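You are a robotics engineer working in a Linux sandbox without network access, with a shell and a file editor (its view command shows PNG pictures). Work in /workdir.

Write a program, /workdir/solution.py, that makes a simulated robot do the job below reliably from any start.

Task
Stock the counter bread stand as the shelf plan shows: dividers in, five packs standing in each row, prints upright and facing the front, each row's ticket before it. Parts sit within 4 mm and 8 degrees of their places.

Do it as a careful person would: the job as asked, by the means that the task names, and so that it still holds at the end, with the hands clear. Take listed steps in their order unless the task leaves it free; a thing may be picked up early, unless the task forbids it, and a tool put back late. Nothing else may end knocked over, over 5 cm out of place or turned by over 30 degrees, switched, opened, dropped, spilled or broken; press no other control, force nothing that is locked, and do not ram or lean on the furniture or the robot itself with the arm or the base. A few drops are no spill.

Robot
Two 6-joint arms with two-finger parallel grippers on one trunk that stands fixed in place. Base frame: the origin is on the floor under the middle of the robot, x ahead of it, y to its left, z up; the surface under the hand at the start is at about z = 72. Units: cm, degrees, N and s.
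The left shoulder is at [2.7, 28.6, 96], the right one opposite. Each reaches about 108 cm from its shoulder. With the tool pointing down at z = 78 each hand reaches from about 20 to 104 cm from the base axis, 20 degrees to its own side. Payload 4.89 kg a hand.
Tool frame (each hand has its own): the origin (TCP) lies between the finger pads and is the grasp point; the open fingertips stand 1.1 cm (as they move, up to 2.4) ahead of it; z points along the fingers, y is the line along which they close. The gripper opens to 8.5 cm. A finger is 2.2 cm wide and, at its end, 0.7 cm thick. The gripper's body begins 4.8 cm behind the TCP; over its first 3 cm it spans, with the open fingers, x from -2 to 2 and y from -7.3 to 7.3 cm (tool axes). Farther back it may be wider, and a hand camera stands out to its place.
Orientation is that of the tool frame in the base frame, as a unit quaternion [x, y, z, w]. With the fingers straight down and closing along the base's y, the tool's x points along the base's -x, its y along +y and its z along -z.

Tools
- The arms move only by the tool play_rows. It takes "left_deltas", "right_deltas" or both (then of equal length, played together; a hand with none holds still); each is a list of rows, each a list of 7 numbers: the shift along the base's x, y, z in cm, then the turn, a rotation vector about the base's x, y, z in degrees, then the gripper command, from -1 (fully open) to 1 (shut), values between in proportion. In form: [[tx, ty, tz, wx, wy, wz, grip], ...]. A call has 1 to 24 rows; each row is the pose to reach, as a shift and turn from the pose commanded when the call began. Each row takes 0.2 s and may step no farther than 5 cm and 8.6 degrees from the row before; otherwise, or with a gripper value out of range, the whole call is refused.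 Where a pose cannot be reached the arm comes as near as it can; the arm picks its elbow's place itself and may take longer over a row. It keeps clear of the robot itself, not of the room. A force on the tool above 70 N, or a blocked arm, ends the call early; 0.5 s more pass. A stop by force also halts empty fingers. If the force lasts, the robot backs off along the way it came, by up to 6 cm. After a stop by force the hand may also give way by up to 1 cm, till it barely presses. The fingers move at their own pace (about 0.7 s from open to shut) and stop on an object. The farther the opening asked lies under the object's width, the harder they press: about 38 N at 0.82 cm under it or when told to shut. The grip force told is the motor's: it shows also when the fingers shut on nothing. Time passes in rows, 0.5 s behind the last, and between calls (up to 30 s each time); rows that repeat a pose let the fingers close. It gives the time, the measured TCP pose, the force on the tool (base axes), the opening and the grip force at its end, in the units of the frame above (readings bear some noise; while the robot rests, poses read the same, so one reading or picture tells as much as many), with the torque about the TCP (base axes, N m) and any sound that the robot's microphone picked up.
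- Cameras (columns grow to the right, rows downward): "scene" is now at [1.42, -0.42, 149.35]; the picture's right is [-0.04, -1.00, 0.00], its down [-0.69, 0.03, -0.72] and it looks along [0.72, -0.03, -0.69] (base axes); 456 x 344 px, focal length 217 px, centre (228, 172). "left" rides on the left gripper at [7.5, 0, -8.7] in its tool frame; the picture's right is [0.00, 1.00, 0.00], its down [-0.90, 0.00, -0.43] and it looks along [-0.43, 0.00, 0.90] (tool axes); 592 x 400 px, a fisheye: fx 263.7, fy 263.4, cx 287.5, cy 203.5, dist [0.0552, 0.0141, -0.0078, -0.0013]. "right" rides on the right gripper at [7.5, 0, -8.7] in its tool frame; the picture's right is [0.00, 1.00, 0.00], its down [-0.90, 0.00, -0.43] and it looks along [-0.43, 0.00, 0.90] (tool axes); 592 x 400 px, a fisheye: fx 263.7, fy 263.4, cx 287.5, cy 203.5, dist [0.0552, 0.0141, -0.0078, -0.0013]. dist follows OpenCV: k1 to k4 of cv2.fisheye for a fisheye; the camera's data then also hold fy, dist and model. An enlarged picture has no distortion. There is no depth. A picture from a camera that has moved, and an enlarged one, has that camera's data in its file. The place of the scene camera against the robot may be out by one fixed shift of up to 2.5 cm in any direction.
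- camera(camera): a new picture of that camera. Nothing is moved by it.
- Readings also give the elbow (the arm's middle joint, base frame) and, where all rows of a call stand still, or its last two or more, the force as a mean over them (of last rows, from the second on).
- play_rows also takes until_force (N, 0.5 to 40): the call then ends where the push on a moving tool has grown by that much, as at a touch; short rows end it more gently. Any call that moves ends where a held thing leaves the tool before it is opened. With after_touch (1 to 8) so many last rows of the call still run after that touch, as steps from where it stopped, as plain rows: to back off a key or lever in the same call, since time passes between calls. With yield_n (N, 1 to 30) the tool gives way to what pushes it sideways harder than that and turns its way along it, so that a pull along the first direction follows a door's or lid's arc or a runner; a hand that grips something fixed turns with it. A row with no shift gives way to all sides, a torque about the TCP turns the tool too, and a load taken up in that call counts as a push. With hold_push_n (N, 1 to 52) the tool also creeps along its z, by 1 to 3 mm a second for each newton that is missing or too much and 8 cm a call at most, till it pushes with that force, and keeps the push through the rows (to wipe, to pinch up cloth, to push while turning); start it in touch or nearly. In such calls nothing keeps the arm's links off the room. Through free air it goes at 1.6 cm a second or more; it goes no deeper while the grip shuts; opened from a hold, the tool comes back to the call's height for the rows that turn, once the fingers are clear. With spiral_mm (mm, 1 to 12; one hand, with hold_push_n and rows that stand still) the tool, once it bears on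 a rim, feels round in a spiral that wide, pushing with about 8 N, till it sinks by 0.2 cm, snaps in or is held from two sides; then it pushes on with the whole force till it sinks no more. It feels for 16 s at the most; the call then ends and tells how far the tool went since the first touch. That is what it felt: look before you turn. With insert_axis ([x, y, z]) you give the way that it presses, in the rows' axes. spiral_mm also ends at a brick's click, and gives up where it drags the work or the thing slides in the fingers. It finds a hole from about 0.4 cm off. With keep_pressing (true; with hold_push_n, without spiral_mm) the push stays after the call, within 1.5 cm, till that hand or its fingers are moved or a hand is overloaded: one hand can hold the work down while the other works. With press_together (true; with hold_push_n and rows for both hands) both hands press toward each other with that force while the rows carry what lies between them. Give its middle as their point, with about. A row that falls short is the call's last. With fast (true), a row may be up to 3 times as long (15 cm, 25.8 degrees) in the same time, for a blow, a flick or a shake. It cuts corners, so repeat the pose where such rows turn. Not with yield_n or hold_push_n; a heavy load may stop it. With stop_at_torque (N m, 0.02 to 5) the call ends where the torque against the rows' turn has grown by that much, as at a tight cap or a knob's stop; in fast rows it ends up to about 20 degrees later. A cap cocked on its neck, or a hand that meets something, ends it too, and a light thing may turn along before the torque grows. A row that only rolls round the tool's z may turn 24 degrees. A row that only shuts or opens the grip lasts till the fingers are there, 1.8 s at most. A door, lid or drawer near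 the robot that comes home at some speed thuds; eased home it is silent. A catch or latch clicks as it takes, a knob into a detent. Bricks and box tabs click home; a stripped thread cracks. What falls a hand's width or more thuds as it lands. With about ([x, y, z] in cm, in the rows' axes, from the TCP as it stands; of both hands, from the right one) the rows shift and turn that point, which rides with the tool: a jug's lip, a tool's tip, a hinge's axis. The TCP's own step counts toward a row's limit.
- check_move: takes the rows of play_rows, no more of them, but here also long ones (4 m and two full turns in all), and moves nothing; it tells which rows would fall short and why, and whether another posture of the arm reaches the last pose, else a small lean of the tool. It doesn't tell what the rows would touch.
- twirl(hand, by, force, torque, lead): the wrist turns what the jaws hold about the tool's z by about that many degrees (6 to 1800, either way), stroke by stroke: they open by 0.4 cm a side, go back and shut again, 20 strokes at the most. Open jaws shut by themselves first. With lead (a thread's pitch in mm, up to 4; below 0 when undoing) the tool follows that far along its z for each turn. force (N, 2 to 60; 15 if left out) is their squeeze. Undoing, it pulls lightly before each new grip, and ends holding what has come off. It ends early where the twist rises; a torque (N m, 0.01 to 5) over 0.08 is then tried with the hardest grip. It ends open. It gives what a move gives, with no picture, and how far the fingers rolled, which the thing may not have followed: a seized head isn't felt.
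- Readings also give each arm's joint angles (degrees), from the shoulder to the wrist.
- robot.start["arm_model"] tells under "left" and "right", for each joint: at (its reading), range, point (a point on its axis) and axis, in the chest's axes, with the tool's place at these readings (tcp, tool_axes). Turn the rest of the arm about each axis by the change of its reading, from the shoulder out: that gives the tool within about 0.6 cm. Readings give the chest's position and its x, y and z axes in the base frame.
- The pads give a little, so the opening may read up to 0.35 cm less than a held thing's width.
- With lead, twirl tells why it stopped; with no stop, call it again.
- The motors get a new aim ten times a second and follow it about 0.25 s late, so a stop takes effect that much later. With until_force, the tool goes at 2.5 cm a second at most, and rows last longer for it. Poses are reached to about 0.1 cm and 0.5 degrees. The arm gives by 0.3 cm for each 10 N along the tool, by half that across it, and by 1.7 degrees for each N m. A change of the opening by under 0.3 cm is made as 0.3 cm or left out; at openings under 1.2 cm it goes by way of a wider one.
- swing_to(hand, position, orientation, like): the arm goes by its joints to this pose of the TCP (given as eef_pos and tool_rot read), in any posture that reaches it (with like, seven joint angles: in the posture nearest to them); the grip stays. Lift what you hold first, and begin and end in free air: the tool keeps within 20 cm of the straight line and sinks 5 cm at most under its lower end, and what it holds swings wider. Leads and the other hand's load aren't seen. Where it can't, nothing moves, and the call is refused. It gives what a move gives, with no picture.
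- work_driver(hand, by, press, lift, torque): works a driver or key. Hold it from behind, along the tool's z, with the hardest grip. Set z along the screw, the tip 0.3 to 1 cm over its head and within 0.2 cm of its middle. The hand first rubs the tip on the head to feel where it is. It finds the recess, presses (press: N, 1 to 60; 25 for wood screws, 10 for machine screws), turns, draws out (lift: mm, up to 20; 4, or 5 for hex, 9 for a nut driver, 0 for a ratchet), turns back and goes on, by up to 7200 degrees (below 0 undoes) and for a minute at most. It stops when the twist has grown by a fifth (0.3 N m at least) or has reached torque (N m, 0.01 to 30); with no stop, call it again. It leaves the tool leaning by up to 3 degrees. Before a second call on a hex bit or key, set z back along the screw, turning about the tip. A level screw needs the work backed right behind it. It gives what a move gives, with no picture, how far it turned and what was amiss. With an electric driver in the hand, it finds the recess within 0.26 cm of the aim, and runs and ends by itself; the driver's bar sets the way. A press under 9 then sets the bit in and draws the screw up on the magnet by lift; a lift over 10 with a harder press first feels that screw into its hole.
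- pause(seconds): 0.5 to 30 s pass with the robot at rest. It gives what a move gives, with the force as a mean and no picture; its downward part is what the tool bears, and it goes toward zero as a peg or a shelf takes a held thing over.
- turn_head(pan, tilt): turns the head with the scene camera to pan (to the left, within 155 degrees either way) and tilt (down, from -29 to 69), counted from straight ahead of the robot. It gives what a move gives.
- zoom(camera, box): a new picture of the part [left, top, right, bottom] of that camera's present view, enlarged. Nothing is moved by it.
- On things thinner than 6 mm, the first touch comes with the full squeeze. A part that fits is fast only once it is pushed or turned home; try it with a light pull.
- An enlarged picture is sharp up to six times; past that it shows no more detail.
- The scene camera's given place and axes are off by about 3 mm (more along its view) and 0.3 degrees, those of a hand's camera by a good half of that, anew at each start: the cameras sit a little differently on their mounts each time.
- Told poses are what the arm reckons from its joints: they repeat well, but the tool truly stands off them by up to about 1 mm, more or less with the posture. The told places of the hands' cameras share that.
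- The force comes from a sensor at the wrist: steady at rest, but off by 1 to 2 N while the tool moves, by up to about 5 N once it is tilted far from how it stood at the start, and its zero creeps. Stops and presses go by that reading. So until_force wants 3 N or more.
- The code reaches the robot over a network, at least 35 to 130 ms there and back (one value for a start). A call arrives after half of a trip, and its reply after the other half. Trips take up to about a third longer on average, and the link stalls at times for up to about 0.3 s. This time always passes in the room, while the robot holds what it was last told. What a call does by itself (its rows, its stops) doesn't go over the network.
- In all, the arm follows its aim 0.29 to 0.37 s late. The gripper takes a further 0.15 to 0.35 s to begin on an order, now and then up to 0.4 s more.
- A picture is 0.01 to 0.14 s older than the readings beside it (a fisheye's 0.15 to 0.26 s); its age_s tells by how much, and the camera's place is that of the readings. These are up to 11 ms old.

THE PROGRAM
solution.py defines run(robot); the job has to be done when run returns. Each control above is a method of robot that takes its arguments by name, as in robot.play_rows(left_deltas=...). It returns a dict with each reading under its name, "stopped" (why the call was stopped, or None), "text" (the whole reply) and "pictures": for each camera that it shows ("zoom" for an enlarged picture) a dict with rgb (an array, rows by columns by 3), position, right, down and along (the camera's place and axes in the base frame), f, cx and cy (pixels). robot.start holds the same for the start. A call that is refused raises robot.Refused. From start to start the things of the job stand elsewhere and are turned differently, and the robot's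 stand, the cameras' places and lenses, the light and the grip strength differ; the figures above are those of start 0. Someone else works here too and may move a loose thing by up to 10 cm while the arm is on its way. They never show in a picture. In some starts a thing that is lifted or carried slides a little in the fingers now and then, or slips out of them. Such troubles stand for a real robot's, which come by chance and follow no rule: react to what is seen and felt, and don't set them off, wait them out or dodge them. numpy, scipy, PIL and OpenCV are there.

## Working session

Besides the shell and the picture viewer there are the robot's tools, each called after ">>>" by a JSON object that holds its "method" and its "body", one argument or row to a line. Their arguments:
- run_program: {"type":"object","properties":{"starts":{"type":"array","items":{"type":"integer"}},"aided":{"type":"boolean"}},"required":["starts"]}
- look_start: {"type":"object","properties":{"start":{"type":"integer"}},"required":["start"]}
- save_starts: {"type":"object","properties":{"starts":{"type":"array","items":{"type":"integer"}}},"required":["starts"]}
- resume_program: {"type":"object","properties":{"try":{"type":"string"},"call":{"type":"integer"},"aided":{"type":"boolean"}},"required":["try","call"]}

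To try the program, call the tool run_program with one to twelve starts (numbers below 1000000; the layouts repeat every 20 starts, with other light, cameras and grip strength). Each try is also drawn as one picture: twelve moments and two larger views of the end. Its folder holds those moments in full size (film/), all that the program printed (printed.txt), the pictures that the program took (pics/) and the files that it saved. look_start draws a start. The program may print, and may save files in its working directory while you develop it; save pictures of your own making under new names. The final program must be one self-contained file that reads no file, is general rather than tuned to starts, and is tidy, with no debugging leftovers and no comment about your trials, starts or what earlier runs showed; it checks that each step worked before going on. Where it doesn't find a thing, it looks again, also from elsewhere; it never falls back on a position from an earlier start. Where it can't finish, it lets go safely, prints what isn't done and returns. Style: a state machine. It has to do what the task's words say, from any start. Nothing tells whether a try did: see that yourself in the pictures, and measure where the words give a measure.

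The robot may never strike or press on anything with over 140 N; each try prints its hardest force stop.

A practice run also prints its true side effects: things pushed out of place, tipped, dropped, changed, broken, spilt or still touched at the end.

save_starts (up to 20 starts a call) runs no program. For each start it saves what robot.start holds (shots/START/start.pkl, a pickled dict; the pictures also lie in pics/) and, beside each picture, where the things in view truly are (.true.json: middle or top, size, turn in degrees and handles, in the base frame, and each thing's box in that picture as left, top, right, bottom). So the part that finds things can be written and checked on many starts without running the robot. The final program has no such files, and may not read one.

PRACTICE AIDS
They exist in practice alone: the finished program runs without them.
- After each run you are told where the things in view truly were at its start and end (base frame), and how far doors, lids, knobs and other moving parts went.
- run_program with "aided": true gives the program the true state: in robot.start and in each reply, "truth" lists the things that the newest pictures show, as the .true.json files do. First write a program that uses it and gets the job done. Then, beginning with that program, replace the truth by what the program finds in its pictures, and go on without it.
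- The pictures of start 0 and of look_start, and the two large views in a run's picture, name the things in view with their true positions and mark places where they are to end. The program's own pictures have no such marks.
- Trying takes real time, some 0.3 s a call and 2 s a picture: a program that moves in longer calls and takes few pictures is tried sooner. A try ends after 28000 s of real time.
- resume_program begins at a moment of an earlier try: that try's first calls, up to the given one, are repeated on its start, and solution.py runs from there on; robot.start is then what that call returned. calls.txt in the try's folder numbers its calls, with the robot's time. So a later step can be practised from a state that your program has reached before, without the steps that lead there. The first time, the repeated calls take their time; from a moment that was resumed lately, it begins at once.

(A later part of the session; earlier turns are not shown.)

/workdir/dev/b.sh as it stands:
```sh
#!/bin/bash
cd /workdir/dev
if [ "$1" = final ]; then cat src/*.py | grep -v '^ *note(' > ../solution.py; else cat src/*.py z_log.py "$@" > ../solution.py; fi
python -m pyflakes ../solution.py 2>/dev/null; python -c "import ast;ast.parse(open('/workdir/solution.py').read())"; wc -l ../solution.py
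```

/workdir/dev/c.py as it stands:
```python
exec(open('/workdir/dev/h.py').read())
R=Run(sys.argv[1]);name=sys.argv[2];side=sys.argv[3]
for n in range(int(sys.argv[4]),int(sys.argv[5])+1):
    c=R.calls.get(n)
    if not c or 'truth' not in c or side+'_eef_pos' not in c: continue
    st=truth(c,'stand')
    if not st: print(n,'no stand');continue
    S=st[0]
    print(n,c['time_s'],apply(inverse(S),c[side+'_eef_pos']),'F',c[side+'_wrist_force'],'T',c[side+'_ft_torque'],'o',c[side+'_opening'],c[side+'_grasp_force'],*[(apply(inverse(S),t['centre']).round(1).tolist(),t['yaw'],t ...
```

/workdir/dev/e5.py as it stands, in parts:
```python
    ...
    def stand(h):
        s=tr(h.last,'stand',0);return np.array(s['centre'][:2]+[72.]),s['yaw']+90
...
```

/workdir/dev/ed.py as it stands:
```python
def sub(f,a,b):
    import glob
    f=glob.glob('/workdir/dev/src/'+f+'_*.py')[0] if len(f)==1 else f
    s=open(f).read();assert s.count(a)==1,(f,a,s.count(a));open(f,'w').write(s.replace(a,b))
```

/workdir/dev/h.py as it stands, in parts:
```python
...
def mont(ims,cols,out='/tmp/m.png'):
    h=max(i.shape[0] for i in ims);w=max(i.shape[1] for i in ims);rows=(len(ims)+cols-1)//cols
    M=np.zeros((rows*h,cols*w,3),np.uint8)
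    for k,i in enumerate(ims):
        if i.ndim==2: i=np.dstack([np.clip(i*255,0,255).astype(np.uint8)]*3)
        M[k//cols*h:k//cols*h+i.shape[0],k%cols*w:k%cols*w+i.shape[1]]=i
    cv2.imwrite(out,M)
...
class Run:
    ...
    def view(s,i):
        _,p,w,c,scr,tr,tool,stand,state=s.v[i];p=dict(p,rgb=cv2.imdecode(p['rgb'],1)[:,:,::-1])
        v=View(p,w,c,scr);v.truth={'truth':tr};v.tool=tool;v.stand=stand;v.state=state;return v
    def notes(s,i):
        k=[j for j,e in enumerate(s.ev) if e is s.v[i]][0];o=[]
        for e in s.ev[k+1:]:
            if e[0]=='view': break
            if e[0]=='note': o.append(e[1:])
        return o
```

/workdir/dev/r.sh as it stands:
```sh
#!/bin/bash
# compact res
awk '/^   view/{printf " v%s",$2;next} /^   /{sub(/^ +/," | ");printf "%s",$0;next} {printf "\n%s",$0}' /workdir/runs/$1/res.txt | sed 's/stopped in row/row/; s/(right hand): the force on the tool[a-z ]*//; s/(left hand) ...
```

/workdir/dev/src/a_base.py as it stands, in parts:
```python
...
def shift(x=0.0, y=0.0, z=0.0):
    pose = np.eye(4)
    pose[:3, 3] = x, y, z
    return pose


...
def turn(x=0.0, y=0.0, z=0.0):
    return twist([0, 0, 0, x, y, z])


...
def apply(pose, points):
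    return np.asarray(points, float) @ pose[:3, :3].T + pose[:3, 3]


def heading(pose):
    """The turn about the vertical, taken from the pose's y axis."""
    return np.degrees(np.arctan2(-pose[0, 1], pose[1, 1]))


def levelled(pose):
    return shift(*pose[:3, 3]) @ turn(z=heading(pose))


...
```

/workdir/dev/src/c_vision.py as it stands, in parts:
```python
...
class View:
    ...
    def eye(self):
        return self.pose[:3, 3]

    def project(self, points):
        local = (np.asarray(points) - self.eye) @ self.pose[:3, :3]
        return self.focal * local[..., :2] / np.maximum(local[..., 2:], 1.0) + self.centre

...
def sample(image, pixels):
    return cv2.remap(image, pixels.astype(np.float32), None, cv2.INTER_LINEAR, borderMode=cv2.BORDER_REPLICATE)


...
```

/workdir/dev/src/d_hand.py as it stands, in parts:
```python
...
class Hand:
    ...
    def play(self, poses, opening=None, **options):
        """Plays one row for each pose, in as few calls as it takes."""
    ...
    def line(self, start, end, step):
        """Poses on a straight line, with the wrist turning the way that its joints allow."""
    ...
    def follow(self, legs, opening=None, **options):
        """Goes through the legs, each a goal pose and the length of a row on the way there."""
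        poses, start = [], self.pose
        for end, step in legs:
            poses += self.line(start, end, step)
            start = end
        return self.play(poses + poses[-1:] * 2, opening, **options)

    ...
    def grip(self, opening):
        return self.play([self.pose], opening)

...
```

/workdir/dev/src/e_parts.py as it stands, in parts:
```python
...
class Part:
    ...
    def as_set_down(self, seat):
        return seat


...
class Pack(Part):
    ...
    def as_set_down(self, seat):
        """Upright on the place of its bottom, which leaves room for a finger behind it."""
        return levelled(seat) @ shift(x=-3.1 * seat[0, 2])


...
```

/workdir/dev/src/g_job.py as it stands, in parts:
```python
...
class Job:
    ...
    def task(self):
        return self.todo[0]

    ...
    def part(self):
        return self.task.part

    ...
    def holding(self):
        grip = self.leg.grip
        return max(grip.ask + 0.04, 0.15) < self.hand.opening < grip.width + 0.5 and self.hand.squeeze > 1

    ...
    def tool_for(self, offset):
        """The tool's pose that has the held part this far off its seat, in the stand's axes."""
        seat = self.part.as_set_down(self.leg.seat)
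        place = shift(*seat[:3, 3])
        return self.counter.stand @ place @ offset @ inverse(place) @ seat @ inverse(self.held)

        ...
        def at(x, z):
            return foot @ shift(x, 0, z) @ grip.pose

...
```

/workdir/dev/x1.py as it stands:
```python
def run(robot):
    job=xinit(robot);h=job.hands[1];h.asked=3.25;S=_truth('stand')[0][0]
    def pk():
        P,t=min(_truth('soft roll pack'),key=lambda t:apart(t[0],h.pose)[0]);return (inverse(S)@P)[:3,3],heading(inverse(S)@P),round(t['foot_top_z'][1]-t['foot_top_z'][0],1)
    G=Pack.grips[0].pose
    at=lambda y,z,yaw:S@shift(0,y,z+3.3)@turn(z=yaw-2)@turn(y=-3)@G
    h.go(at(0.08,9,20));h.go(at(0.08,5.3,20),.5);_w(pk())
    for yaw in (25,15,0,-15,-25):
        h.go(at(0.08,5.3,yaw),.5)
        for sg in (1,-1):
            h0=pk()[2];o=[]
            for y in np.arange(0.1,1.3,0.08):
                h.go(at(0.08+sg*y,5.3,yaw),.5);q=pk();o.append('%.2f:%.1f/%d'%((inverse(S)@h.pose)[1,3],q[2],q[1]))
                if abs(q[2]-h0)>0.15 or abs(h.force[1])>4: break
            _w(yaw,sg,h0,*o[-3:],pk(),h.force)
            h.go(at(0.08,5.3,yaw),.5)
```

```bash
cd /workdir/dev && cat > g.py <<'E'
exec(open('/workdir/dev/h.py').read())
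for d in sorted(glob.glob(f'/workdir/runs/{sys.argv[1]}_start*')):
    R=Run(os.path.basename(d));st=None;o=[];last=None
    for e in R.ev:
        if e[0]=='call' and 'left_opening' in e[3]: last=e[3]
        if e[0]=='state':
            if (e[1],st) in (('carry','grasp'),('align','carry')):
                s=min(('left','right'),key=lambda s:last[s+'_opening']);o.append((s[0] if e[1]=='carry' else '>')+'%.2f/%.1f'%(last[s+'_opening'],last[s+'_grasp_force']))
            st=e[1]
    print(d[-7:],' '.join(o).replace(' >','>'))
E
python g.py 013; grep -i -h -E 'side|dent|chang' ../runs/013_start1/*.txt | grep -v STOP | head -3; ls ../runs/013_start1
```

```text
_start1 r0.26/21.7>0.26/21.9 r0.26/22.0>0.26/21.9 l3.43/7.2>3.43/7.0 r3.46/8.5>3.46/8.3
start12 r0.29/32.0>0.29/31.6 r0.29/31.5>0.29/32.2 l3.47/7.1>3.47/6.9 l3.47/4.5>3.47/4.8 r3.44/5.9>3.44/5.0 r3.44/5.6>3.44/5.3
_start7 r0.28/16.5>0.28/15.8 r0.28/16.4>0.28/16.3 r3.44/6.2>3.44/7.3 r3.48/6.1>3.48/5.7 r3.44/5.5>3.32/2.9
_start8 r0.29/29.9>0.29/29.7 r0.29/30.0>0.29/30.0 l3.48/6.7>3.48/6.5 r3.48/3.6>3.44/3.8 r3.44/4.5>3.44/4.8 r3.48/4.4>3.48/4.5 r3.44/5.5>3.44/5.6
calls.txt
end.png
film
film.png
log.pkl
pics
printed.txt
res.txt
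solution.py
```

```bash
cd /workdir/dev && python - <<'E'
exec(open('/workdir/dev/h.py').read())
R=Run('013_start8');V=[R.view(i) for i in (16,20,24)];P=levelled(R.notes(16)[0][1][2]);P[2,3]=72
xs=np.arange(-10,4,.02);ys=np.arange(7.5,-3,-.02);ims=[]
for z in (2.0,2.5,3.0):
    for v in V[:2]:
        g=np.stack([*np.meshgrid(xs,ys),np.full((len(ys),len(xs)),z)],-1)
        im=np.clip(sample(v.colour,v.project(apply(P,g)))**.7*230,0,255).astype(np.uint8)[:200,:,::-1].copy()
        for x in range(-10,4): cv2.line(im,(int((x+10)*50),0),(int((x+10)*50),10),(0,0,255));
        ims.append(im)
mont([ims[i] for i in (0,2,4,1,3,5)],3)
E
```

```text
(no output)
```

View /tmp/m.png

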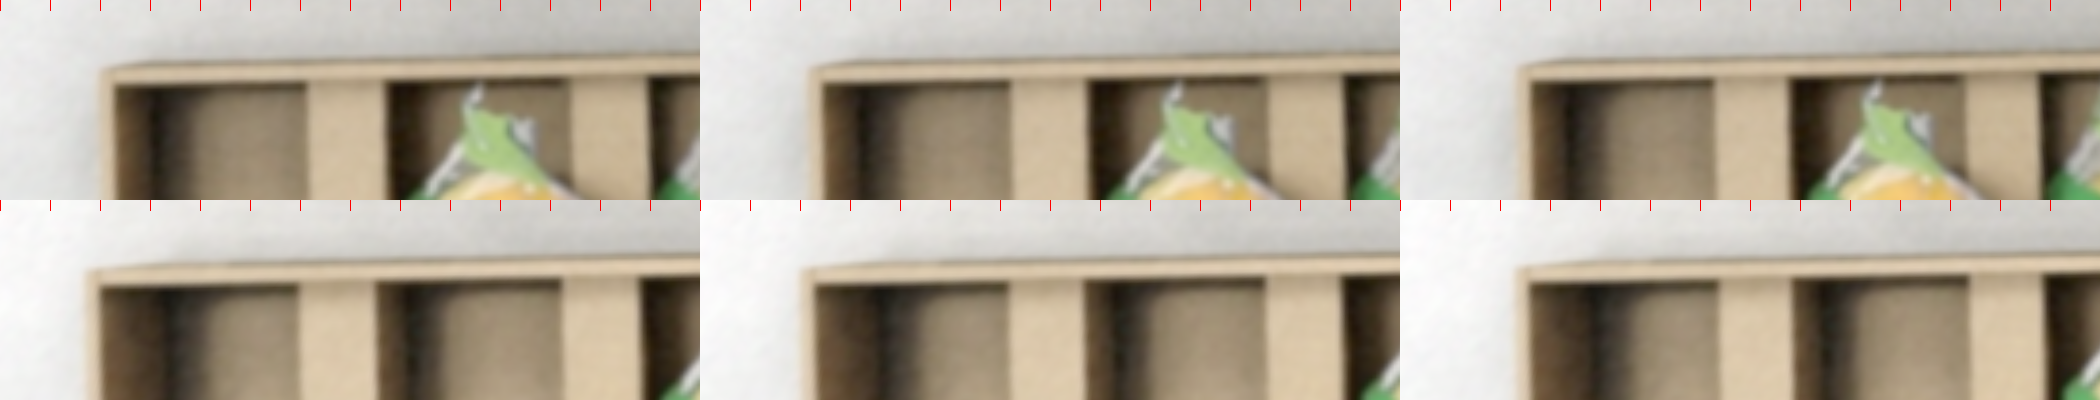

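```bash
cd /workdir/dev && python - <<'E'
from ed import sub
sub('e','''class Pack(Part):
''','''def askew(yaw, lean, up):
    """A pack turned and leant about its bottom, and lifted. Turned, it is shorter than its row is wide."""
    return shift(0, -yaw / 130, up - 3.3) @ turn(z=yaw) @ turn(y=lean) @ shift(z=3.3)


class Pack(Part):
''')
sub('e','(0, 0, 0.4 + abs(tilt) / 90), 3.5, yaw, tilt), 3.48, 5.5, 3.25,','(0, 0, abs(tilt) / 90 - 0.2), 3.5, yaw, tilt), 3.48, 5.3, 3.31,')
sub('e','[0.05, 0.5, 0.25, 4, 5, 1.5]','[0.05, 0.04, 0.5, 0.7, 5, 1.5]')
sub('e','''shift(z=7.2), 4, 0.55
    way_down = [(shift(z=6.9), 0.4), (shift(z=0.5), 0.4), (shift(z=-0.2), 0.15)]
''','''askew(-20, -4, 7.2), 4, 0.55
    way_down = [(askew(-20, -4, 6.9), 0.4), (askew(-20, -7, 2.9), 0.45), (askew(0, -7, 1.2), 0.25),
                (askew(0, -7, 0.5), 0.35), (askew(0, -7, -0.2), 0.15)]
''')
sub('e','-3.1 * seat[0, 2]','-3.4 * seat[0, 2]')
sub('g','8.7 - 3.7 * place','8.72 - 3.62 * place')
sub('g','''        forward = shift(*(-0.2 * isinstance(part, Pack) * self.counter.stand[:3, 0]))
        hand.play([forward @ hand.pose] * 4, self.leg.grip.width + part.let_go)
        self.held = None
        hand.follow([(shift(z=3) @ hand.pose, 0.7), (shift(z=9) @ hand.pose, 2)])
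''','''        upright, self.held = self.tool_for(np.eye(4)), None
        hand.grip(self.leg.grip.width + part.let_go)
        hand.follow([(shift(z=lift) @ upright, step) for lift, step in ((1.7, 0.35), (3.8, 0.7), (9, 2))])
''')
sub('g','''            hand.grip(grip.ask)
            if self.holding():
''','''            hand.pinch(grip) if grip.ask else hand.grip(0.0)
            if self.holding():
''')
sub('g','''        return max(grip.ask + 0.04, 0.15) < self.hand.opening < grip.width + 0.5 and self.hand.squeeze > 1
''','''        return max(self.hand.asked, 0.15) < self.hand.opening < grip.width + 0.5 and self.hand.squeeze > 0.7
''')
sub('d','''    def park(self):''','''    def pinch(self, grip):
        """Closes on something that bears little; what the squeeze turns out to be trims the next pinch."""
        for _ in range(3):
            self.grip(grip.ask + self.trim)
            self.trim = float(np.clip(self.trim + (self.squeeze - SOFT_SQUEEZE) / 80, -0.15, 0.1))
            if 2.5 < self.squeeze < 7:
                return
            self.grip(grip.width + 0.4)
        self.grip(grip.ask + self.trim)

    def park(self):''')
sub('d','self.asked = self.opening\n','self.asked, self.trim = self.opening, 0.0\n')
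sub('d','FULL_OPENING = 8.5\n','FULL_OPENING = 8.5\nSOFT_SQUEEZE = 4.7\n')
sub('g','foot = self.counter.stand @ self.part.as_set_down(self.task.seat)','foot = shift(*self.standing[:3, 3]) @ turn(z=heading(self.counter.stand))')
sub('g','at(-1.1, 1.5)','at(-1.45, 1.5)')
E
./b.sh
```

```text
1285 ../solution.py
```

>>> {"method": "run_program", "body": {
  "starts": [7,12,1,8],
  "aided": true
}}

```text
start 7: the program ran to its end; ended at 164 s after 91 calls; force stops 0; side effects: row divider is still touched; picture: runs/015_start7/film.png
truly, at the start (base frame, cm): counter bread stand middle [70.8, -8.8, 76.0], turned -93.0 degrees; row divider middle [68.4, -53.5, 75.3], turned -70.0 degrees; row divider middle [69.6, -56.9, 75.3], turned -70.0 degrees; fresh soft roll pack middle [59.9, -40.7, 75.7], turned -88.0 degrees; fresh soft roll pack middle [65.1, -40.4, 75.7], turned -87.0 degrees; fresh soft roll pack middle [70.3, -40.1, 75.7], turned -87.0 degrees; fresh soft roll pack middle [75.5, -39.9, 75.7], turned -88.0 degrees; fresh soft roll pack middle [80.6, -39.6, 75.7], turned -88.0 degrees; soft roll ticket middle [88.4, -49.8, 75.0], turned -86.0 degrees; fresh milk roll pack middle [64.6, 37.5, 75.7], turned -98.0 degrees; fresh milk roll pack middle [69.7, 36.8, 75.7], turned -98.0 degrees; fresh milk roll pack middle [74.9, 36.1, 75.7], turned -98.0 degrees; fresh milk roll pack middle [80.0, 35.4, 75.7], turned -98.0 degrees; fresh milk roll pack middle [85.1, 34.8, 75.7], turned -99.0 degrees; milk roll ticket middle [87.3, -34.6, 75.0], turned -86.0 degrees; fresh bean roll pack middle [62.9, 25.1, 75.7], turned -98.0 degrees
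truly, at the end (base frame, cm): counter bread stand middle [71.0, -8.9, 76.0], turned -93.0 degrees; row divider middle [73.2, -2.8, 76.9], turned -93.0 degrees; row divider middle [37.8, -52.1, 99.3], turned -90.0 degrees; fresh soft roll pack middle [59.9, -40.7, 75.7], turned -88.0 degrees; fresh soft roll pack middle [65.1, -40.4, 75.7], turned -87.0 degrees; fresh soft roll pack middle [70.3, -40.1, 75.7], turned -87.0 degrees; fresh soft roll pack middle [75.5, -39.9, 75.7], turned -88.0 degrees; fresh soft roll pack middle [80.6, -39.6, 75.7], turned -88.0 degrees; soft roll ticket middle [88.4, -49.8, 75.0], turned -86.0 degrees; fresh milk roll pack middle [64.6, 37.5, 75.7], turned -98.0 degrees; fresh milk roll pack middle [69.7, 36.8, 75.7], turned -98.0 degrees; fresh milk roll pack middle [74.9, 36.1, 75.7], turned -98.0 degrees; fresh milk roll pack middle [80.0, 35.4, 75.7], turned -98.0 degrees; fresh milk roll pack middle [85.1, 34.8, 75.7], turned -99.0 degrees; milk roll ticket middle [87.3, -34.6, 75.0], turned -86.0 degrees; fresh bean roll pack middle [62.9, 25.1, 75.7], turned -98.0 degrees
Stopped: the divider does not go in. Not done: divider, green pack, green pack, green pack, green pack, green pack, pink pack, pink pack, pink pack, pink pack, pink pack, blue pack, blue pack, blue pack, blue pack, blue pack, green ticket, blue ticket, pink ticket

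start 12: the program ran to its end; ended at 802 s after 380 calls; force stops 0; side effects: row soft ticket is still touched; picture: runs/015_start12/film.png
truly, at the start (base frame, cm): counter bread stand middle [76.5, 1.0, 76.0], turned -90.0 degrees; row divider middle [71.3, -41.3, 75.3], turned -108.0 degrees; row divider middle [70.2, -44.8, 75.3], turned -108.0 degrees; fresh soft roll pack middle [58.0, -26.3, 75.7], turned -96.0 degrees; fresh soft roll pack middle [63.2, -26.9, 75.7], turned -96.0 degrees; fresh soft roll pack middle [68.4, -27.4, 75.7], turned -96.0 degrees; fresh soft roll pack middle [73.5, -27.9, 75.7], turned -96.0 degrees; fresh soft roll pack middle [78.6, -28.4, 75.7], turned -97.0 degrees; soft roll ticket middle [86.6, -42.1, 75.0], turned -96.0 degrees; fresh milk roll pack middle [65.0, 42.2, 75.7], turned -72.0 degrees; fresh milk roll pack middle [69.9, 43.8, 75.7], turned -72.0 degrees; fresh milk roll pack middle [74.9, 45.4, 75.7], turned -72.0 degrees; fresh milk roll pack middle [79.8, 47.1, 75.7], turned -72.0 degrees; fresh milk roll pack middle [84.6, 48.7, 75.7], turned -72.0 degrees; milk roll ticket middle [88.2, -27.0, 75.0], turned -96.0 degrees; fresh bean roll pack middle [68.9, 30.3, 75.7], turned -72.0 degrees
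truly, at the end (base frame, cm): counter bread stand middle [76.5, 1.0, 76.0], turned -90.0 degrees; row divider middle [78.3, 7.3, 76.9], turned -90.0 degrees; row divider middle [78.4, -5.3, 76.9], turned -90.0 degrees; fresh soft roll pack middle [85.1, 13.5, 77.7], turned -89.0 degrees; fresh soft roll pack middle [81.5, 13.6, 77.7], turned -88.0 degrees; fresh soft roll pack middle [77.9, 13.7, 77.7], turned -89.0 degrees; fresh soft roll pack middle [74.2, 13.5, 77.7], turned -88.0 degrees; fresh soft roll pack middle [70.6, 13.6, 77.7], turned -88.0 degrees; soft roll ticket middle [38.1, -52.0, 101.2], turned 0.0 degrees; fresh milk roll pack middle [85.1, 1.0, 77.7], turned -89.0 degrees; fresh milk roll pack middle [81.5, 1.0, 77.7], turned -88.0 degrees; fresh milk roll pack middle [77.8, 0.9, 77.7], turned -87.0 degrees; fresh milk roll pack middle [74.2, 0.9, 77.7], turned -88.0 degrees; fresh milk roll pack middle [70.6, 1.0, 77.7], turned -88.0 degrees; milk roll ticket middle [88.2, -27.0, 75.0], turned -96.0 degrees; fresh bean roll pack middle [85.1, -11.7, 77.7], turned -89.0 degrees
Stopped: the stand is gone. Not done: green ticket, blue ticket, pink ticket

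start 1: the program ran to its end; ended at 1374 s after 759 calls; force stops 0; side effects: none; picture: runs/015_start1/film.png
truly, at the start (base frame, cm): counter bread stand middle [83.8, -2.8, 76.0], turned -90.0 degrees; row divider middle [74.5, -49.7, 75.3], turned -102.0 degrees; row divider middle [73.7, -53.2, 75.3], turned -102.0 degrees; fresh soft roll pack middle [62.1, -34.8, 75.7], turned -94.0 degrees; fresh soft roll pack middle [67.3, -35.1, 75.7], turned -94.0 degrees; fresh soft roll pack middle [72.5, -35.4, 75.7], turned -94.0 degrees; fresh soft roll pack middle [77.7, -35.7, 75.7], turned -94.0 degrees; fresh soft roll pack middle [82.8, -36.0, 75.7], turned -94.0 degrees; soft roll ticket middle [96.5, -42.3, 75.0], turned -108.0 degrees; fresh milk roll pack middle [65.0, 38.3, 75.7], turned -76.0 degrees; fresh milk roll pack middle [70.0, 39.6, 75.7], turned -76.0 degrees; fresh milk roll pack middle [75.0, 40.8, 75.7], turned -76.0 degrees; fresh milk roll pack middle [80.1, 42.1, 75.7], turned -76.0 degrees; fresh milk roll pack middle [85.0, 43.4, 75.7], turned -77.0 degrees; milk roll ticket middle [101.2, -27.8, 75.0], turned -108.0 degrees; fresh bean roll pack middle [68.0, 26.2, 75.7], turned -76.0 degrees
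truly, at the end (base frame, cm): counter bread stand middle [83.8, -2.8, 76.0], turned -90.0 degrees; row divider middle [85.7, 3.4, 76.9], turned -90.0 degrees; row divider middle [85.7, -9.2, 76.9], turned -90.0 degrees; fresh soft roll pack middle [92.4, 9.6, 77.7], turned -90.0 degrees; fresh soft roll pack middle [88.8, 9.8, 77.7], turned -90.0 degrees; fresh soft roll pack middle [85.3, 9.8, 77.7], turned -90.0 degrees; fresh soft roll pack middle [81.7, 9.8, 77.7], turned -89.0 degrees; fresh soft roll pack middle [78.1, 9.6, 77.7], turned -89.0 degrees; soft roll ticket middle [96.5, -42.3, 75.0], turned -108.0 degrees; fresh milk roll pack middle [92.5, -3.0, 77.7], turned -89.0 degrees; fresh milk roll pack middle [88.8, -2.9, 77.7], turned -88.0 degrees; fresh milk roll pack middle [85.2, -2.9, 77.7], turned -88.0 degrees; fresh milk roll pack middle [81.6, -2.8, 77.7], turned -87.0 degrees; fresh milk roll pack middle [82.7, 42.6, 75.7], turned -75.0 degrees; milk roll ticket middle [101.2, -27.8, 75.0], turned -108.0 degrees; fresh bean roll pack middle [92.5, -15.3, 77.7], turned -90.0 degrees
Stopped: the step 'find' does not succeed. Not done: blue pack, green ticket, blue ticket, pink ticket

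start 8: the program ran to its end; ended at 817 s after 387 calls; force stops 0; side effects: row soft ticket is still touched; picture: runs/015_start8/film.png
truly, at the start (base frame, cm): counter bread stand middle [71.2, 1.5, 76.0], turned -87.0 degrees; row divider middle [72.1, -42.3, 75.3], turned -95.0 degrees; row divider middle [71.8, -45.8, 75.3], turned -95.0 degrees; fresh soft roll pack middle [59.4, -28.4, 75.7], turned -98.0 degrees; fresh soft roll pack middle [64.5, -29.0, 75.7], turned -97.0 degrees; fresh soft roll pack middle [69.7, -29.7, 75.7], turned -97.0 degrees; fresh soft roll pack middle [74.8, -30.3, 75.7], turned -98.0 degrees; fresh soft roll pack middle [79.9, -30.9, 75.7], turned -98.0 degrees; soft roll ticket middle [90.6, -35.7, 75.0], turned -89.0 degrees; fresh milk roll pack middle [62.7, 42.6, 75.7], turned -72.0 degrees; fresh milk roll pack middle [67.6, 44.2, 75.7], turned -72.0 degrees; fresh milk roll pack middle [72.5, 45.8, 75.7], turned -72.0 degrees; fresh milk roll pack middle [77.5, 47.5, 75.7], turned -72.0 degrees; fresh milk roll pack middle [82.3, 49.1, 75.7], turned -72.0 degrees; milk roll ticket middle [90.2, -20.5, 75.0], turned -89.0 degrees; fresh bean roll pack middle [66.6, 30.7, 75.7], turned -72.0 degrees
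truly, at the end (base frame, cm): counter bread stand middle [71.2, 1.5, 76.0], turned -87.0 degrees; row divider middle [72.7, 7.8, 76.9], turned -87.0 degrees; row divider middle [73.4, -4.7, 76.9], turned -87.0 degrees; fresh soft roll pack middle [79.2, 14.5, 77.7], turned -86.0 degrees; fresh soft roll pack middle [75.5, 14.4, 77.7], turned -86.0 degrees; fresh soft roll pack middle [71.9, 14.4, 77.7], turned -86.0 degrees; fresh soft roll pack middle [68.3, 14.2, 77.7], turned -85.0 degrees; fresh soft roll pack middle [64.6, 13.6, 77.7], turned -85.0 degrees; soft roll ticket middle [38.2, -52.0, 101.3], turned 0.0 degrees; fresh milk roll pack middle [79.7, 2.0, 77.6], turned -85.0 degrees; fresh milk roll pack middle [76.0, 1.7, 77.7], turned -85.0 degrees; fresh milk roll pack middle [72.5, 1.5, 77.7], turned -86.0 degrees; fresh milk roll pack middle [68.9, 1.2, 77.7], turned -86.0 degrees; fresh milk roll pack middle [65.2, 1.1, 77.7], turned -85.0 degrees; milk roll ticket middle [90.2, -20.5, 75.0], turned -89.0 degrees; fresh bean roll pack middle [80.5, -10.6, 77.7], turned -85.0 degrees
Stopped: the stand is gone. Not done: green ticket, blue ticket, pink ticket
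```

```bash
cd /workdir/dev; python g.py 015; for s in 7 12 1 8; do echo == $s; ./r.sh 015_start$s | tail -12 | cut -c1-330; done
```

```text
_start1 r0.26/22.2>0.26/21.8 r0.26/21.7>0.26/22.0 l3.46/6.5>3.43/5.0 r3.46/3.8>3.46/3.9 l3.46/4.4>3.46/4.4 r3.46/5.6>3.46/6.1 r3.46/5.9>3.46/5.9 r3.46/6.2>3.46/6.3 r3.46/3.1>3.46/3.3 l3.46/5.4>3.46/6.0 r3.46/6.1>3.46/6.1 l3.46/6.6>3.46/6.6 r3.43/6.5>3.43/6.5 l3.46/3.3>3.46/3.4 l3.46/6.2>3.46/5.6 r3.40/4.2>3.40/4.1 l3.46/2.7>3.46/2.7 l3.56/6.0>3.53/5.9 l3.46/2.8>3.46/2.8 l3.46/5.5
start12 r0.29/31.5>0.29/31.9 r0.29/31.8>0.29/31.8 l3.47/3.4>3.47/3.2 l3.53/4.7>3.47/5.2 r3.47/4.4>3.47/4.8 r3.53/5.4>3.53/5.1 r3.56/6.3>3.56/5.9 l3.47/5.0>3.47/4.2 l3.47/4.1>3.47/3.7 l3.47/4.7>3.47/4.7 l3.47/4.2>3.47/4.0 l3.47/4.5>3.47/4.4 l3.44/4.1>3.44/4.3 l3.44/3.7>3.44/3.4 l3.44/4.9>3.44/3.9 l3.40/3.5>3.40/3.8 l3.47/5.8>3.47/5.7 r0.40/32.9>0.40/33.1
_start7 r0.28/16.5>0.28/15.8 r0.28/16.6>0.28/15.8
_start8 r0.29/29.9>0.29/29.7 r0.29/30.0>0.29/30.0 l3.48/4.4>3.48/3.6 r3.48/4.7>3.48/4.4 r3.51/3.8>3.51/4.1 r3.51/6.5>3.51/7.0 r3.55/6.6>3.55/6.1 l3.48/3.5>3.48/3.6 l3.44/5.8>3.44/4.5 l3.48/4.2>3.48/3.4 l3.48/4.8>3.48/4.4 l3.48/4.1>3.48/4.3 l3.51/5.0>3.51/4.3 l3.51/4.6>3.51/4.4 l3.40/3.8>3.40/3.1 l3.40/2.7>3.40/3.2 l3.40/5.5>3.40/5.5 r0.40/30.9>0.40/30.7
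== 7
insert divider 1 call 82 t 151.0 | STOP call 84 row 3 ([70.49, -15.36, 85.4], [-1.9, 0.1, 0.3]) | in [-1.4 -0.06 6.18] [-1.9 0.1 0.3]
align divider 1 call 85 t 155.8 v18 | stand 0.9 [ 0.02 -0.05 0.01 -0.39] | part divider 0.77 at [ 0.7 -6.44 12.65] roll,lean [ 0.2 -3.2] yaw 0.1 err [0.73 0.12 2.55] dyaw -0.3 truetilt 5
insert divider 1 call 86 t 155.8 | STOP call 88 row 4 ([70.48, -15.17, 85.24], [-0.2, -0.3, -0.7]) | in [-1.39 0.12 6. ] [-0.2 -0.3 -0.7]
give_up divider 1 call 88 t 159.3 the divider does not go in v19
END divider (1.9 6.2 4.9 y0 t0) (-30.9 -44.9 27.3 y3 t0)
END soft roll pack (-9.4 -32.3 3.7 y4 t75) (-4.2 -31.8 3.7 y6 t76) (0.9 -31.2 3.7 y6 t75) (6.1 -30.7 3.7 y4 t75) (11.2 -30.2 3.7 y4 t75)
END milk roll pack (-8.8 46.0 3.7 y-4 t76) (-3.7 45.6 3.7 y-4 t75) (1.5 45.1 3.7 y-4 t76) (6.7 44.7 3.7 y-4 t76) (11.8 44.4 3.7 y-6 t74)
END bean roll pack (-9.9 33.5 3.7 y-4 t76)
END soft roll ticket (19.5 -39.9 3.0 y6 t0)
END milk roll ticket (17.6 -24.8 3.0 y6 t0)
END bean roll ticket
real 198.2
== 12
align green ticket 17 call 372 t 790.4 v80 | stand 0.7 [-0.09 -0.12 -0. -0.15] | part green ticket 0.91 at [-12.27 12.6 6.95] roll,lean [-0.2 0.4] yaw -0.3 err [-0.03 0.31 0.15] dyaw -0.5 truetilt 1
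insert green ticket 17 call 373 t 790.4 | STOP call 375 row 12 ([64.33, 13.22, 78.87], [0.2, -0.2, 1.1]) | in [ 0.12 -0. 1.24] [ 0.2 -0.2 1.1]
align green ticket 17 call 376 t 796.9 v81 | stand 0.5 [-0.08 -0.12 -0. -0.16]
give_up green ticket 17 call 377 t 796.9 the stand is gone v82
END divider (1.8 6.3 4.9 y0 t0) (1.9 -6.3 4.9 y0 t0)
END soft roll pack (8.6 12.5 5.7 y1 t70) (5.0 12.6 5.7 y2 t71) (1.4 12.7 5.7 y1 t74) (-2.3 12.5 5.7 y2 t71) (-5.9 12.6 5.7 y2 t71)
END milk roll pack (8.6 0.0 5.7 y1 t70) (5.0 0.0 5.7 y2 t71) (1.3 -0.1 5.7 y3 t70) (-2.3 -0.1 5.7 y2 t73) (-5.9 0.0 5.7 y2 t71)
END bean roll pack (8.6 -12.7 5.7 y1 t72)
END soft roll ticket (-38.4 -53.0 29.2 y90 t1)
END milk roll ticket (11.7 -28.0 3.0 y-6 t0)
END bean roll ticket
real 817.53
== 1
approach blue pack 16 call 740 t 1347.0 | leg left [ 0. 0. -90.] [-5.76 0. 5.7 ] v156
find blue pack 16 call 742 t 1352.7 v157 v158
approach blue pack 16 call 754 t 1363.3 | leg left [ 0. 0. -90.] [-5.76 0. 5.7 ] v159
give_up blue pack 16 call 756 t 1368.9 the step 'find' does not succeed v160
END divider (1.9 6.2 4.9 y0 t0) (1.9 -6.4 4.9 y0 t0)
END soft roll pack (8.6 12.4 5.7 y0 t72) (5.0 12.6 5.7 y0 t75) (1.5 12.6 5.7 y0 t74) (-2.1 12.6 5.7 y1 t74) (-5.7 12.4 5.7 y1 t74)
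END milk roll pack (8.7 -0.2 5.7 y1 t73) (5.0 -0.1 5.7 y2 t71) (1.4 -0.1 5.7 y2 t70) (-2.2 0.0 5.7 y3 t75) (-1.1 45.4 3.7 y14 t91)
END bean roll pack (8.7 -12.5 5.7 y0 t75)
END soft roll ticket (12.7 -39.5 3.0 y-18 t0)
END milk roll ticket (17.4 -25.0 3.0 y-18 t0)
END bean roll ticket
real 1361.84
== 8
align green ticket 17 call 379 t 801.7 v82 | stand 0.9 [-0.07 -0.13 -0.01 0.09] | part green ticket 0.9 at [-12.25 -1.11 14.45] roll,lean [-0.1 -0.3] yaw 0.0 err [-0.01 0.4 -0.05] dyaw 0.1 truetilt 0
insert green ticket 17 call 380 t 801.7 | STOP call 382 row 14 ([58.28, 13.15, 78.76], [0.5, 0.4, 1.3]) | in [ 0.03 -0.04 1.09] [0.5 0.4 1.3]
align green ticket 17 call 383 t 811.1 v83 | stand 0.5 [-0.07 -0.13 0. 0.09]
give_up green ticket 17 call 384 t 811.1 the stand is gone v84
END divider (1.8 6.2 4.9 y0 t0) (1.9 -6.3 4.9 y0 t0)
END soft roll pack (8.7 12.6 5.7 y0 t72) (5.0 12.7 5.7 y0 t71) (1.4 12.8 5.7 y0 t70) (-2.2 12.8 5.7 y1 t70) (-6.0 12.4 5.7 y1 t70)
END milk roll pack (8.5 0.1 5.6 y1 t64) (4.8 -0.1 5.7 y1 t71) (1.3 -0.1 5.7 y0 t75) (-2.3 -0.2 5.7 y0 t74) (-6.0 -0.1 5.7 y1 t72)
END bean roll pack (8.7 -12.6 5.7 y1 t67)
END soft roll ticket (-35.8 -51.7 29.3 y87 t0)
END milk roll ticket (17.8 -23.0 3.0 y-2 t0)
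END bean roll ticket
real 823.12
```

```bash
cd /workdir/dev && ./r.sh 015_start7 | sed -n 10,21p | cut -c1-300; D=9 python c.py 015_start7 divider right 36 56 | cut -c1-200; ./r.sh 015_start1 | grep -n -m1 -B3 -A6 '^lost' | cut -c1-250; ./r.sh 015_start12 | grep ticket | head -8 | cut -c1-300
```

```text
insert divider 0 call 34 t 56.1 | STOP call 37 row 19 ([72.78, -2.66, 82.66], [-0.8, 0.0, -0.2]) | wall 0.21 [-0.8 0. -0.2] | in [ 0.16 -0.02 0.05] [-0.5 -0.5 5.9]
release divider 0 call 39 t 73.4
verify divider 0 call 41 t 78.8 v7 | part divider 0.96 at [1.93 6.3 4.96] roll,lean [-0. 0.1] yaw -0.0 err [0.09 0.05 0.06] dyaw -0.4 truetilt 0
choose divider 1 call 42 t 78.8
find divider 1 call 42 t 78.8 v8
approach divider 1 call 44 t 82.9 | leg right [0. 0. 0.] [ 1.9 -6.3 4.9] v9 | part divider 1.0 at [ 1.66 -47.95 3.3 ] roll,lean [-0. 0.] yaw 23.3 err [ 0.07 0.08 -0. ] dyaw -0.0 truetilt 0
grasp divider 1 call 46 t 85.7
carry divider 1 call 49 t 92.6
align divider 1 call 51 t 98.9 v10 | stand 0.83 [-0.02 -0.04 0.05 -0.37] | part divider 0.68 at [ 1.92 -0.01 14.4 ] roll,lean [0.3 0. ] yaw 0.1 err [-0.01 0.04 2.4 ] dyaw -0.2 truetilt 0
insert divider 1 call 52 t 98.9 | STOP call 54 row 6 ([71.39, -15.21, 84.28], [0.3, -0.1, 0.0]) | in [-0.91 0.06 5.14] [ 0.3 -0.1 0. ]
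align divider 1 call 55 t 105.5 v11 | stand 0.9 [-0.03 -0.05 -0.01 -0.38] | part divider 0.66 at [ 1.15 -6.28 12.65] roll,lean [ 0.1 -4.4] yaw -0.2 err [-0.16 -0. 2.45] dyaw -0.5 truetilt 3
insert divider 1 call 56 t 105.5 | STOP call 58 row 11 ([71.27, -15.25, 82.89], [0.4, -0.2, 0.7]) | in [-1. 0.03 3.74] [ 0.4 -0.2 0.7]
36 62.2 [ 0.75  6.26 10.59] F [-0.4, 0.5, 0.7] T [0.0, -0.06, 0.04] o 0.28 15.7 ([1.0, 6.3, 8.3], -93.0, 5, [77.0, 83.6]) 
37 66.6 [ 1.66  6.24 10.66] F [-0.8, 0.0, -0.2] T [0.05, 0.0, 0.02] o 0.28 16.1 ([1.8, 6.2, 8.4], -93.0, 4, [77.1, 83.6]) stopped in row 19 (r
38 72.2 [1.91 6.24 7.18] F [-0.7, -0.3, 5.8] T [0.01, 0.13, 0.01] o 0.28 15.9 ([1.9, 6.2, 4.9], -93.0, 0, [74.4, 79.4]) 
39 73.4 [1.91 6.24 7.18] F [-0.5, -0.5, 5.9] T [0.03, 0.17, 0.0] o 0.28 15.9 ([1.9, 6.2, 4.9], -93.0, 0, [74.4, 79.4]) 
40 75.3 [1.9  6.24 7.18] F [-0.5, -0.4, 0.6] T [0.04, -0.08, 0.0] o 1.48 0.0 ([1.9, 6.2, 4.9], -93.0, 0, [74.4, 79.4]) 
41 78.8 [ 1.77  6.26 15.83] F [-0.5, -1.0, 0.1] T [0.14, -0.07, 0.0] o 1.48 0.0 
43 82.9 [  1.67 -41.28  17.65] F [-0.1, 0.1, 0.4] T [-0.01, -0.03, 0.0] o 8.52 0.0 
45 85.7 [  1.48 -47.99  13.52] F [-0.2, -0.6, 0.3] T [0.09, -0.03, 0.01] o 2.0 0.0 
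47 87.8 [  1.35 -47.95  10.05] F [0.1, 0.0, 0.7] T [-0.01, 0.02, 0.0] o 2.0 0.1 ([1.3, -48.1, 3.3], -70.0, 0, [72.8, 77.8]) 
48 91.0 [  1.34 -48.     5.55] F [-0.3, -0.7, 0.6] T [0.09, -0.06, 0.01] o 2.0 0.0 ([1.3, -48.1, 3.3], -70.0, 0, [72.8, 77.8]) 
49 92.6 [  1.34 -48.     5.55] F [-0.2, -0.8, 0.8] T [0.11, -0.04, 0.01] o 0.28 16.6 ([1.3, -48.1, 3.3], -70.0, 0, [72.8, 77.8]) 
50 94.4 [  1.33 -48.01   8.5 ] F [-0.3, -0.3, -0.4] T [0.03, -0.04, 0.0] o 0.28 16.0 ([1.3, -48.1, 3.8], -70.0, 1, [73.3, 78.3]) 
51 98.9 [ 1.9  -0.1  16.64] F [-0.7, 0.0, 0.4] T [0.0, -0.11, 0.01] o 0.28 15.8 ([1.9, -0.1, 12.0], -93.0, 0, [81.4, 86.5]) 
53 101.8 [ 0.83 -6.37 13.37] F [-0.4, -0.3, -0.5] T [0.04, -0.07, 0.01] o 0.28 15.4 ([1.2, -6.3, 8.7], -93.0, 4, [77.4, 84.0]) 
54 103.7 [ 0.92 -6.37 12.28] F [0.3, -0.1, 0.0] T [-0.01, 0.02, 0.0] o 0.28 15.4 ([1.2, -6.3, 7.6], -93.0, 3, [76.5, 82.6]) stopped in row 6 (ri
55 105.5 [ 0.88 -6.37 14.89] F [-0.4, -0.4, 0.1] T [0.05, -0.06, -0.01] o 0.28 15.4 ([1.2, -6.3, 10.2], -93.0, 3, [79.2, 85.2]) 
197-approach blue pack 16 call 425 t 979.3 | leg left [ 0. 0. -90.] [-5.76 0. 5.7 ] v90 | part blue pack 1.0 at [-0.02 45.83 3.7 ] roll,lean [ 0.1 16.5] yaw 11.8 err [0.02 0.03 0. ] dyaw 0.1 truetilt 73
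198-grasp blue pack 16 call 427 t 983.5
199-carry blue pack 16 call 432 t 995.1 | STOP call 433 row 5 (left hand): the held thing left the tool; ([83.08, 42.74, 80.77], [-0.3, -0.2, 0.3])
200:lost blue pack 16 call 433 t 996.7
201-find blue pack 16 call 434 t 998.4 v91 v92
202-approach blue pack 16 call 446 t 1007.9 | leg left [ 0. 0. -90.] [-5.76 0. 5.7 ] v93
203-find blue pack 16 call 448 t 1013.8 v94 v95
204-approach blue pack 16 call 460 t 1024.3 | leg left [ 0. 0. -90.] [-5.76 0. 5.7 ] v96
205-find blue pack 16 call 462 t 1029.9 v97 v98
206-approach blue pack 16 call 474 t 1040.5 | leg left [ 0. 0. -90.] [-5.76 0. 5.7 ] v99
choose green ticket 17 call 352 t 745.9
find green ticket 17 call 352 t 745.9 v75 v76
approach green ticket 17 call 357 t 757.6 | leg right [ 0. 0. -90.] [-12.25 12.6 3. ] v77 | part green ticket 1.0 at [ 10.03 -42.92 3. ] roll,lean [0.1 2.6] yaw -6.2 err [-0.17 0.12 0. ] dyaw -0.2 truetilt 0
grasp green ticket 17 call 359 t 762.8
carry green ticket 17 call 362 t 769.1
align green ticket 17 call 364 t 775.2 v78 | stand 0.9 [-0.14 -0.12 -0.03 -0.28] | part green ticket 0.79 at [-12.15 -1.04 14.35] roll,lean [ 0.2 -0.8] yaw 0.3 err [0. 0.2 0.05] dyaw 0.0 truetilt 0
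insert green ticket 17 call 365 t 775.2 | STOP call 367 row 14 ([64.23, 13.43, 78.82], [-0.1, 0.1, 1.3]) | in [0.01 0. 1.13] [-0.1 0.1 1.3]
align green ticket 17 call 368 t 784.0 v79 | stand 0.7 [-0.11 -0.12 -0. -0.18] | part green ticket 0.91 at [-12.27 12.71 6.88] roll,lean [-0.8 0.2] yaw -0.1 err [-0.04 0.33 0.08] dyaw -0.3 truetilt 1
```

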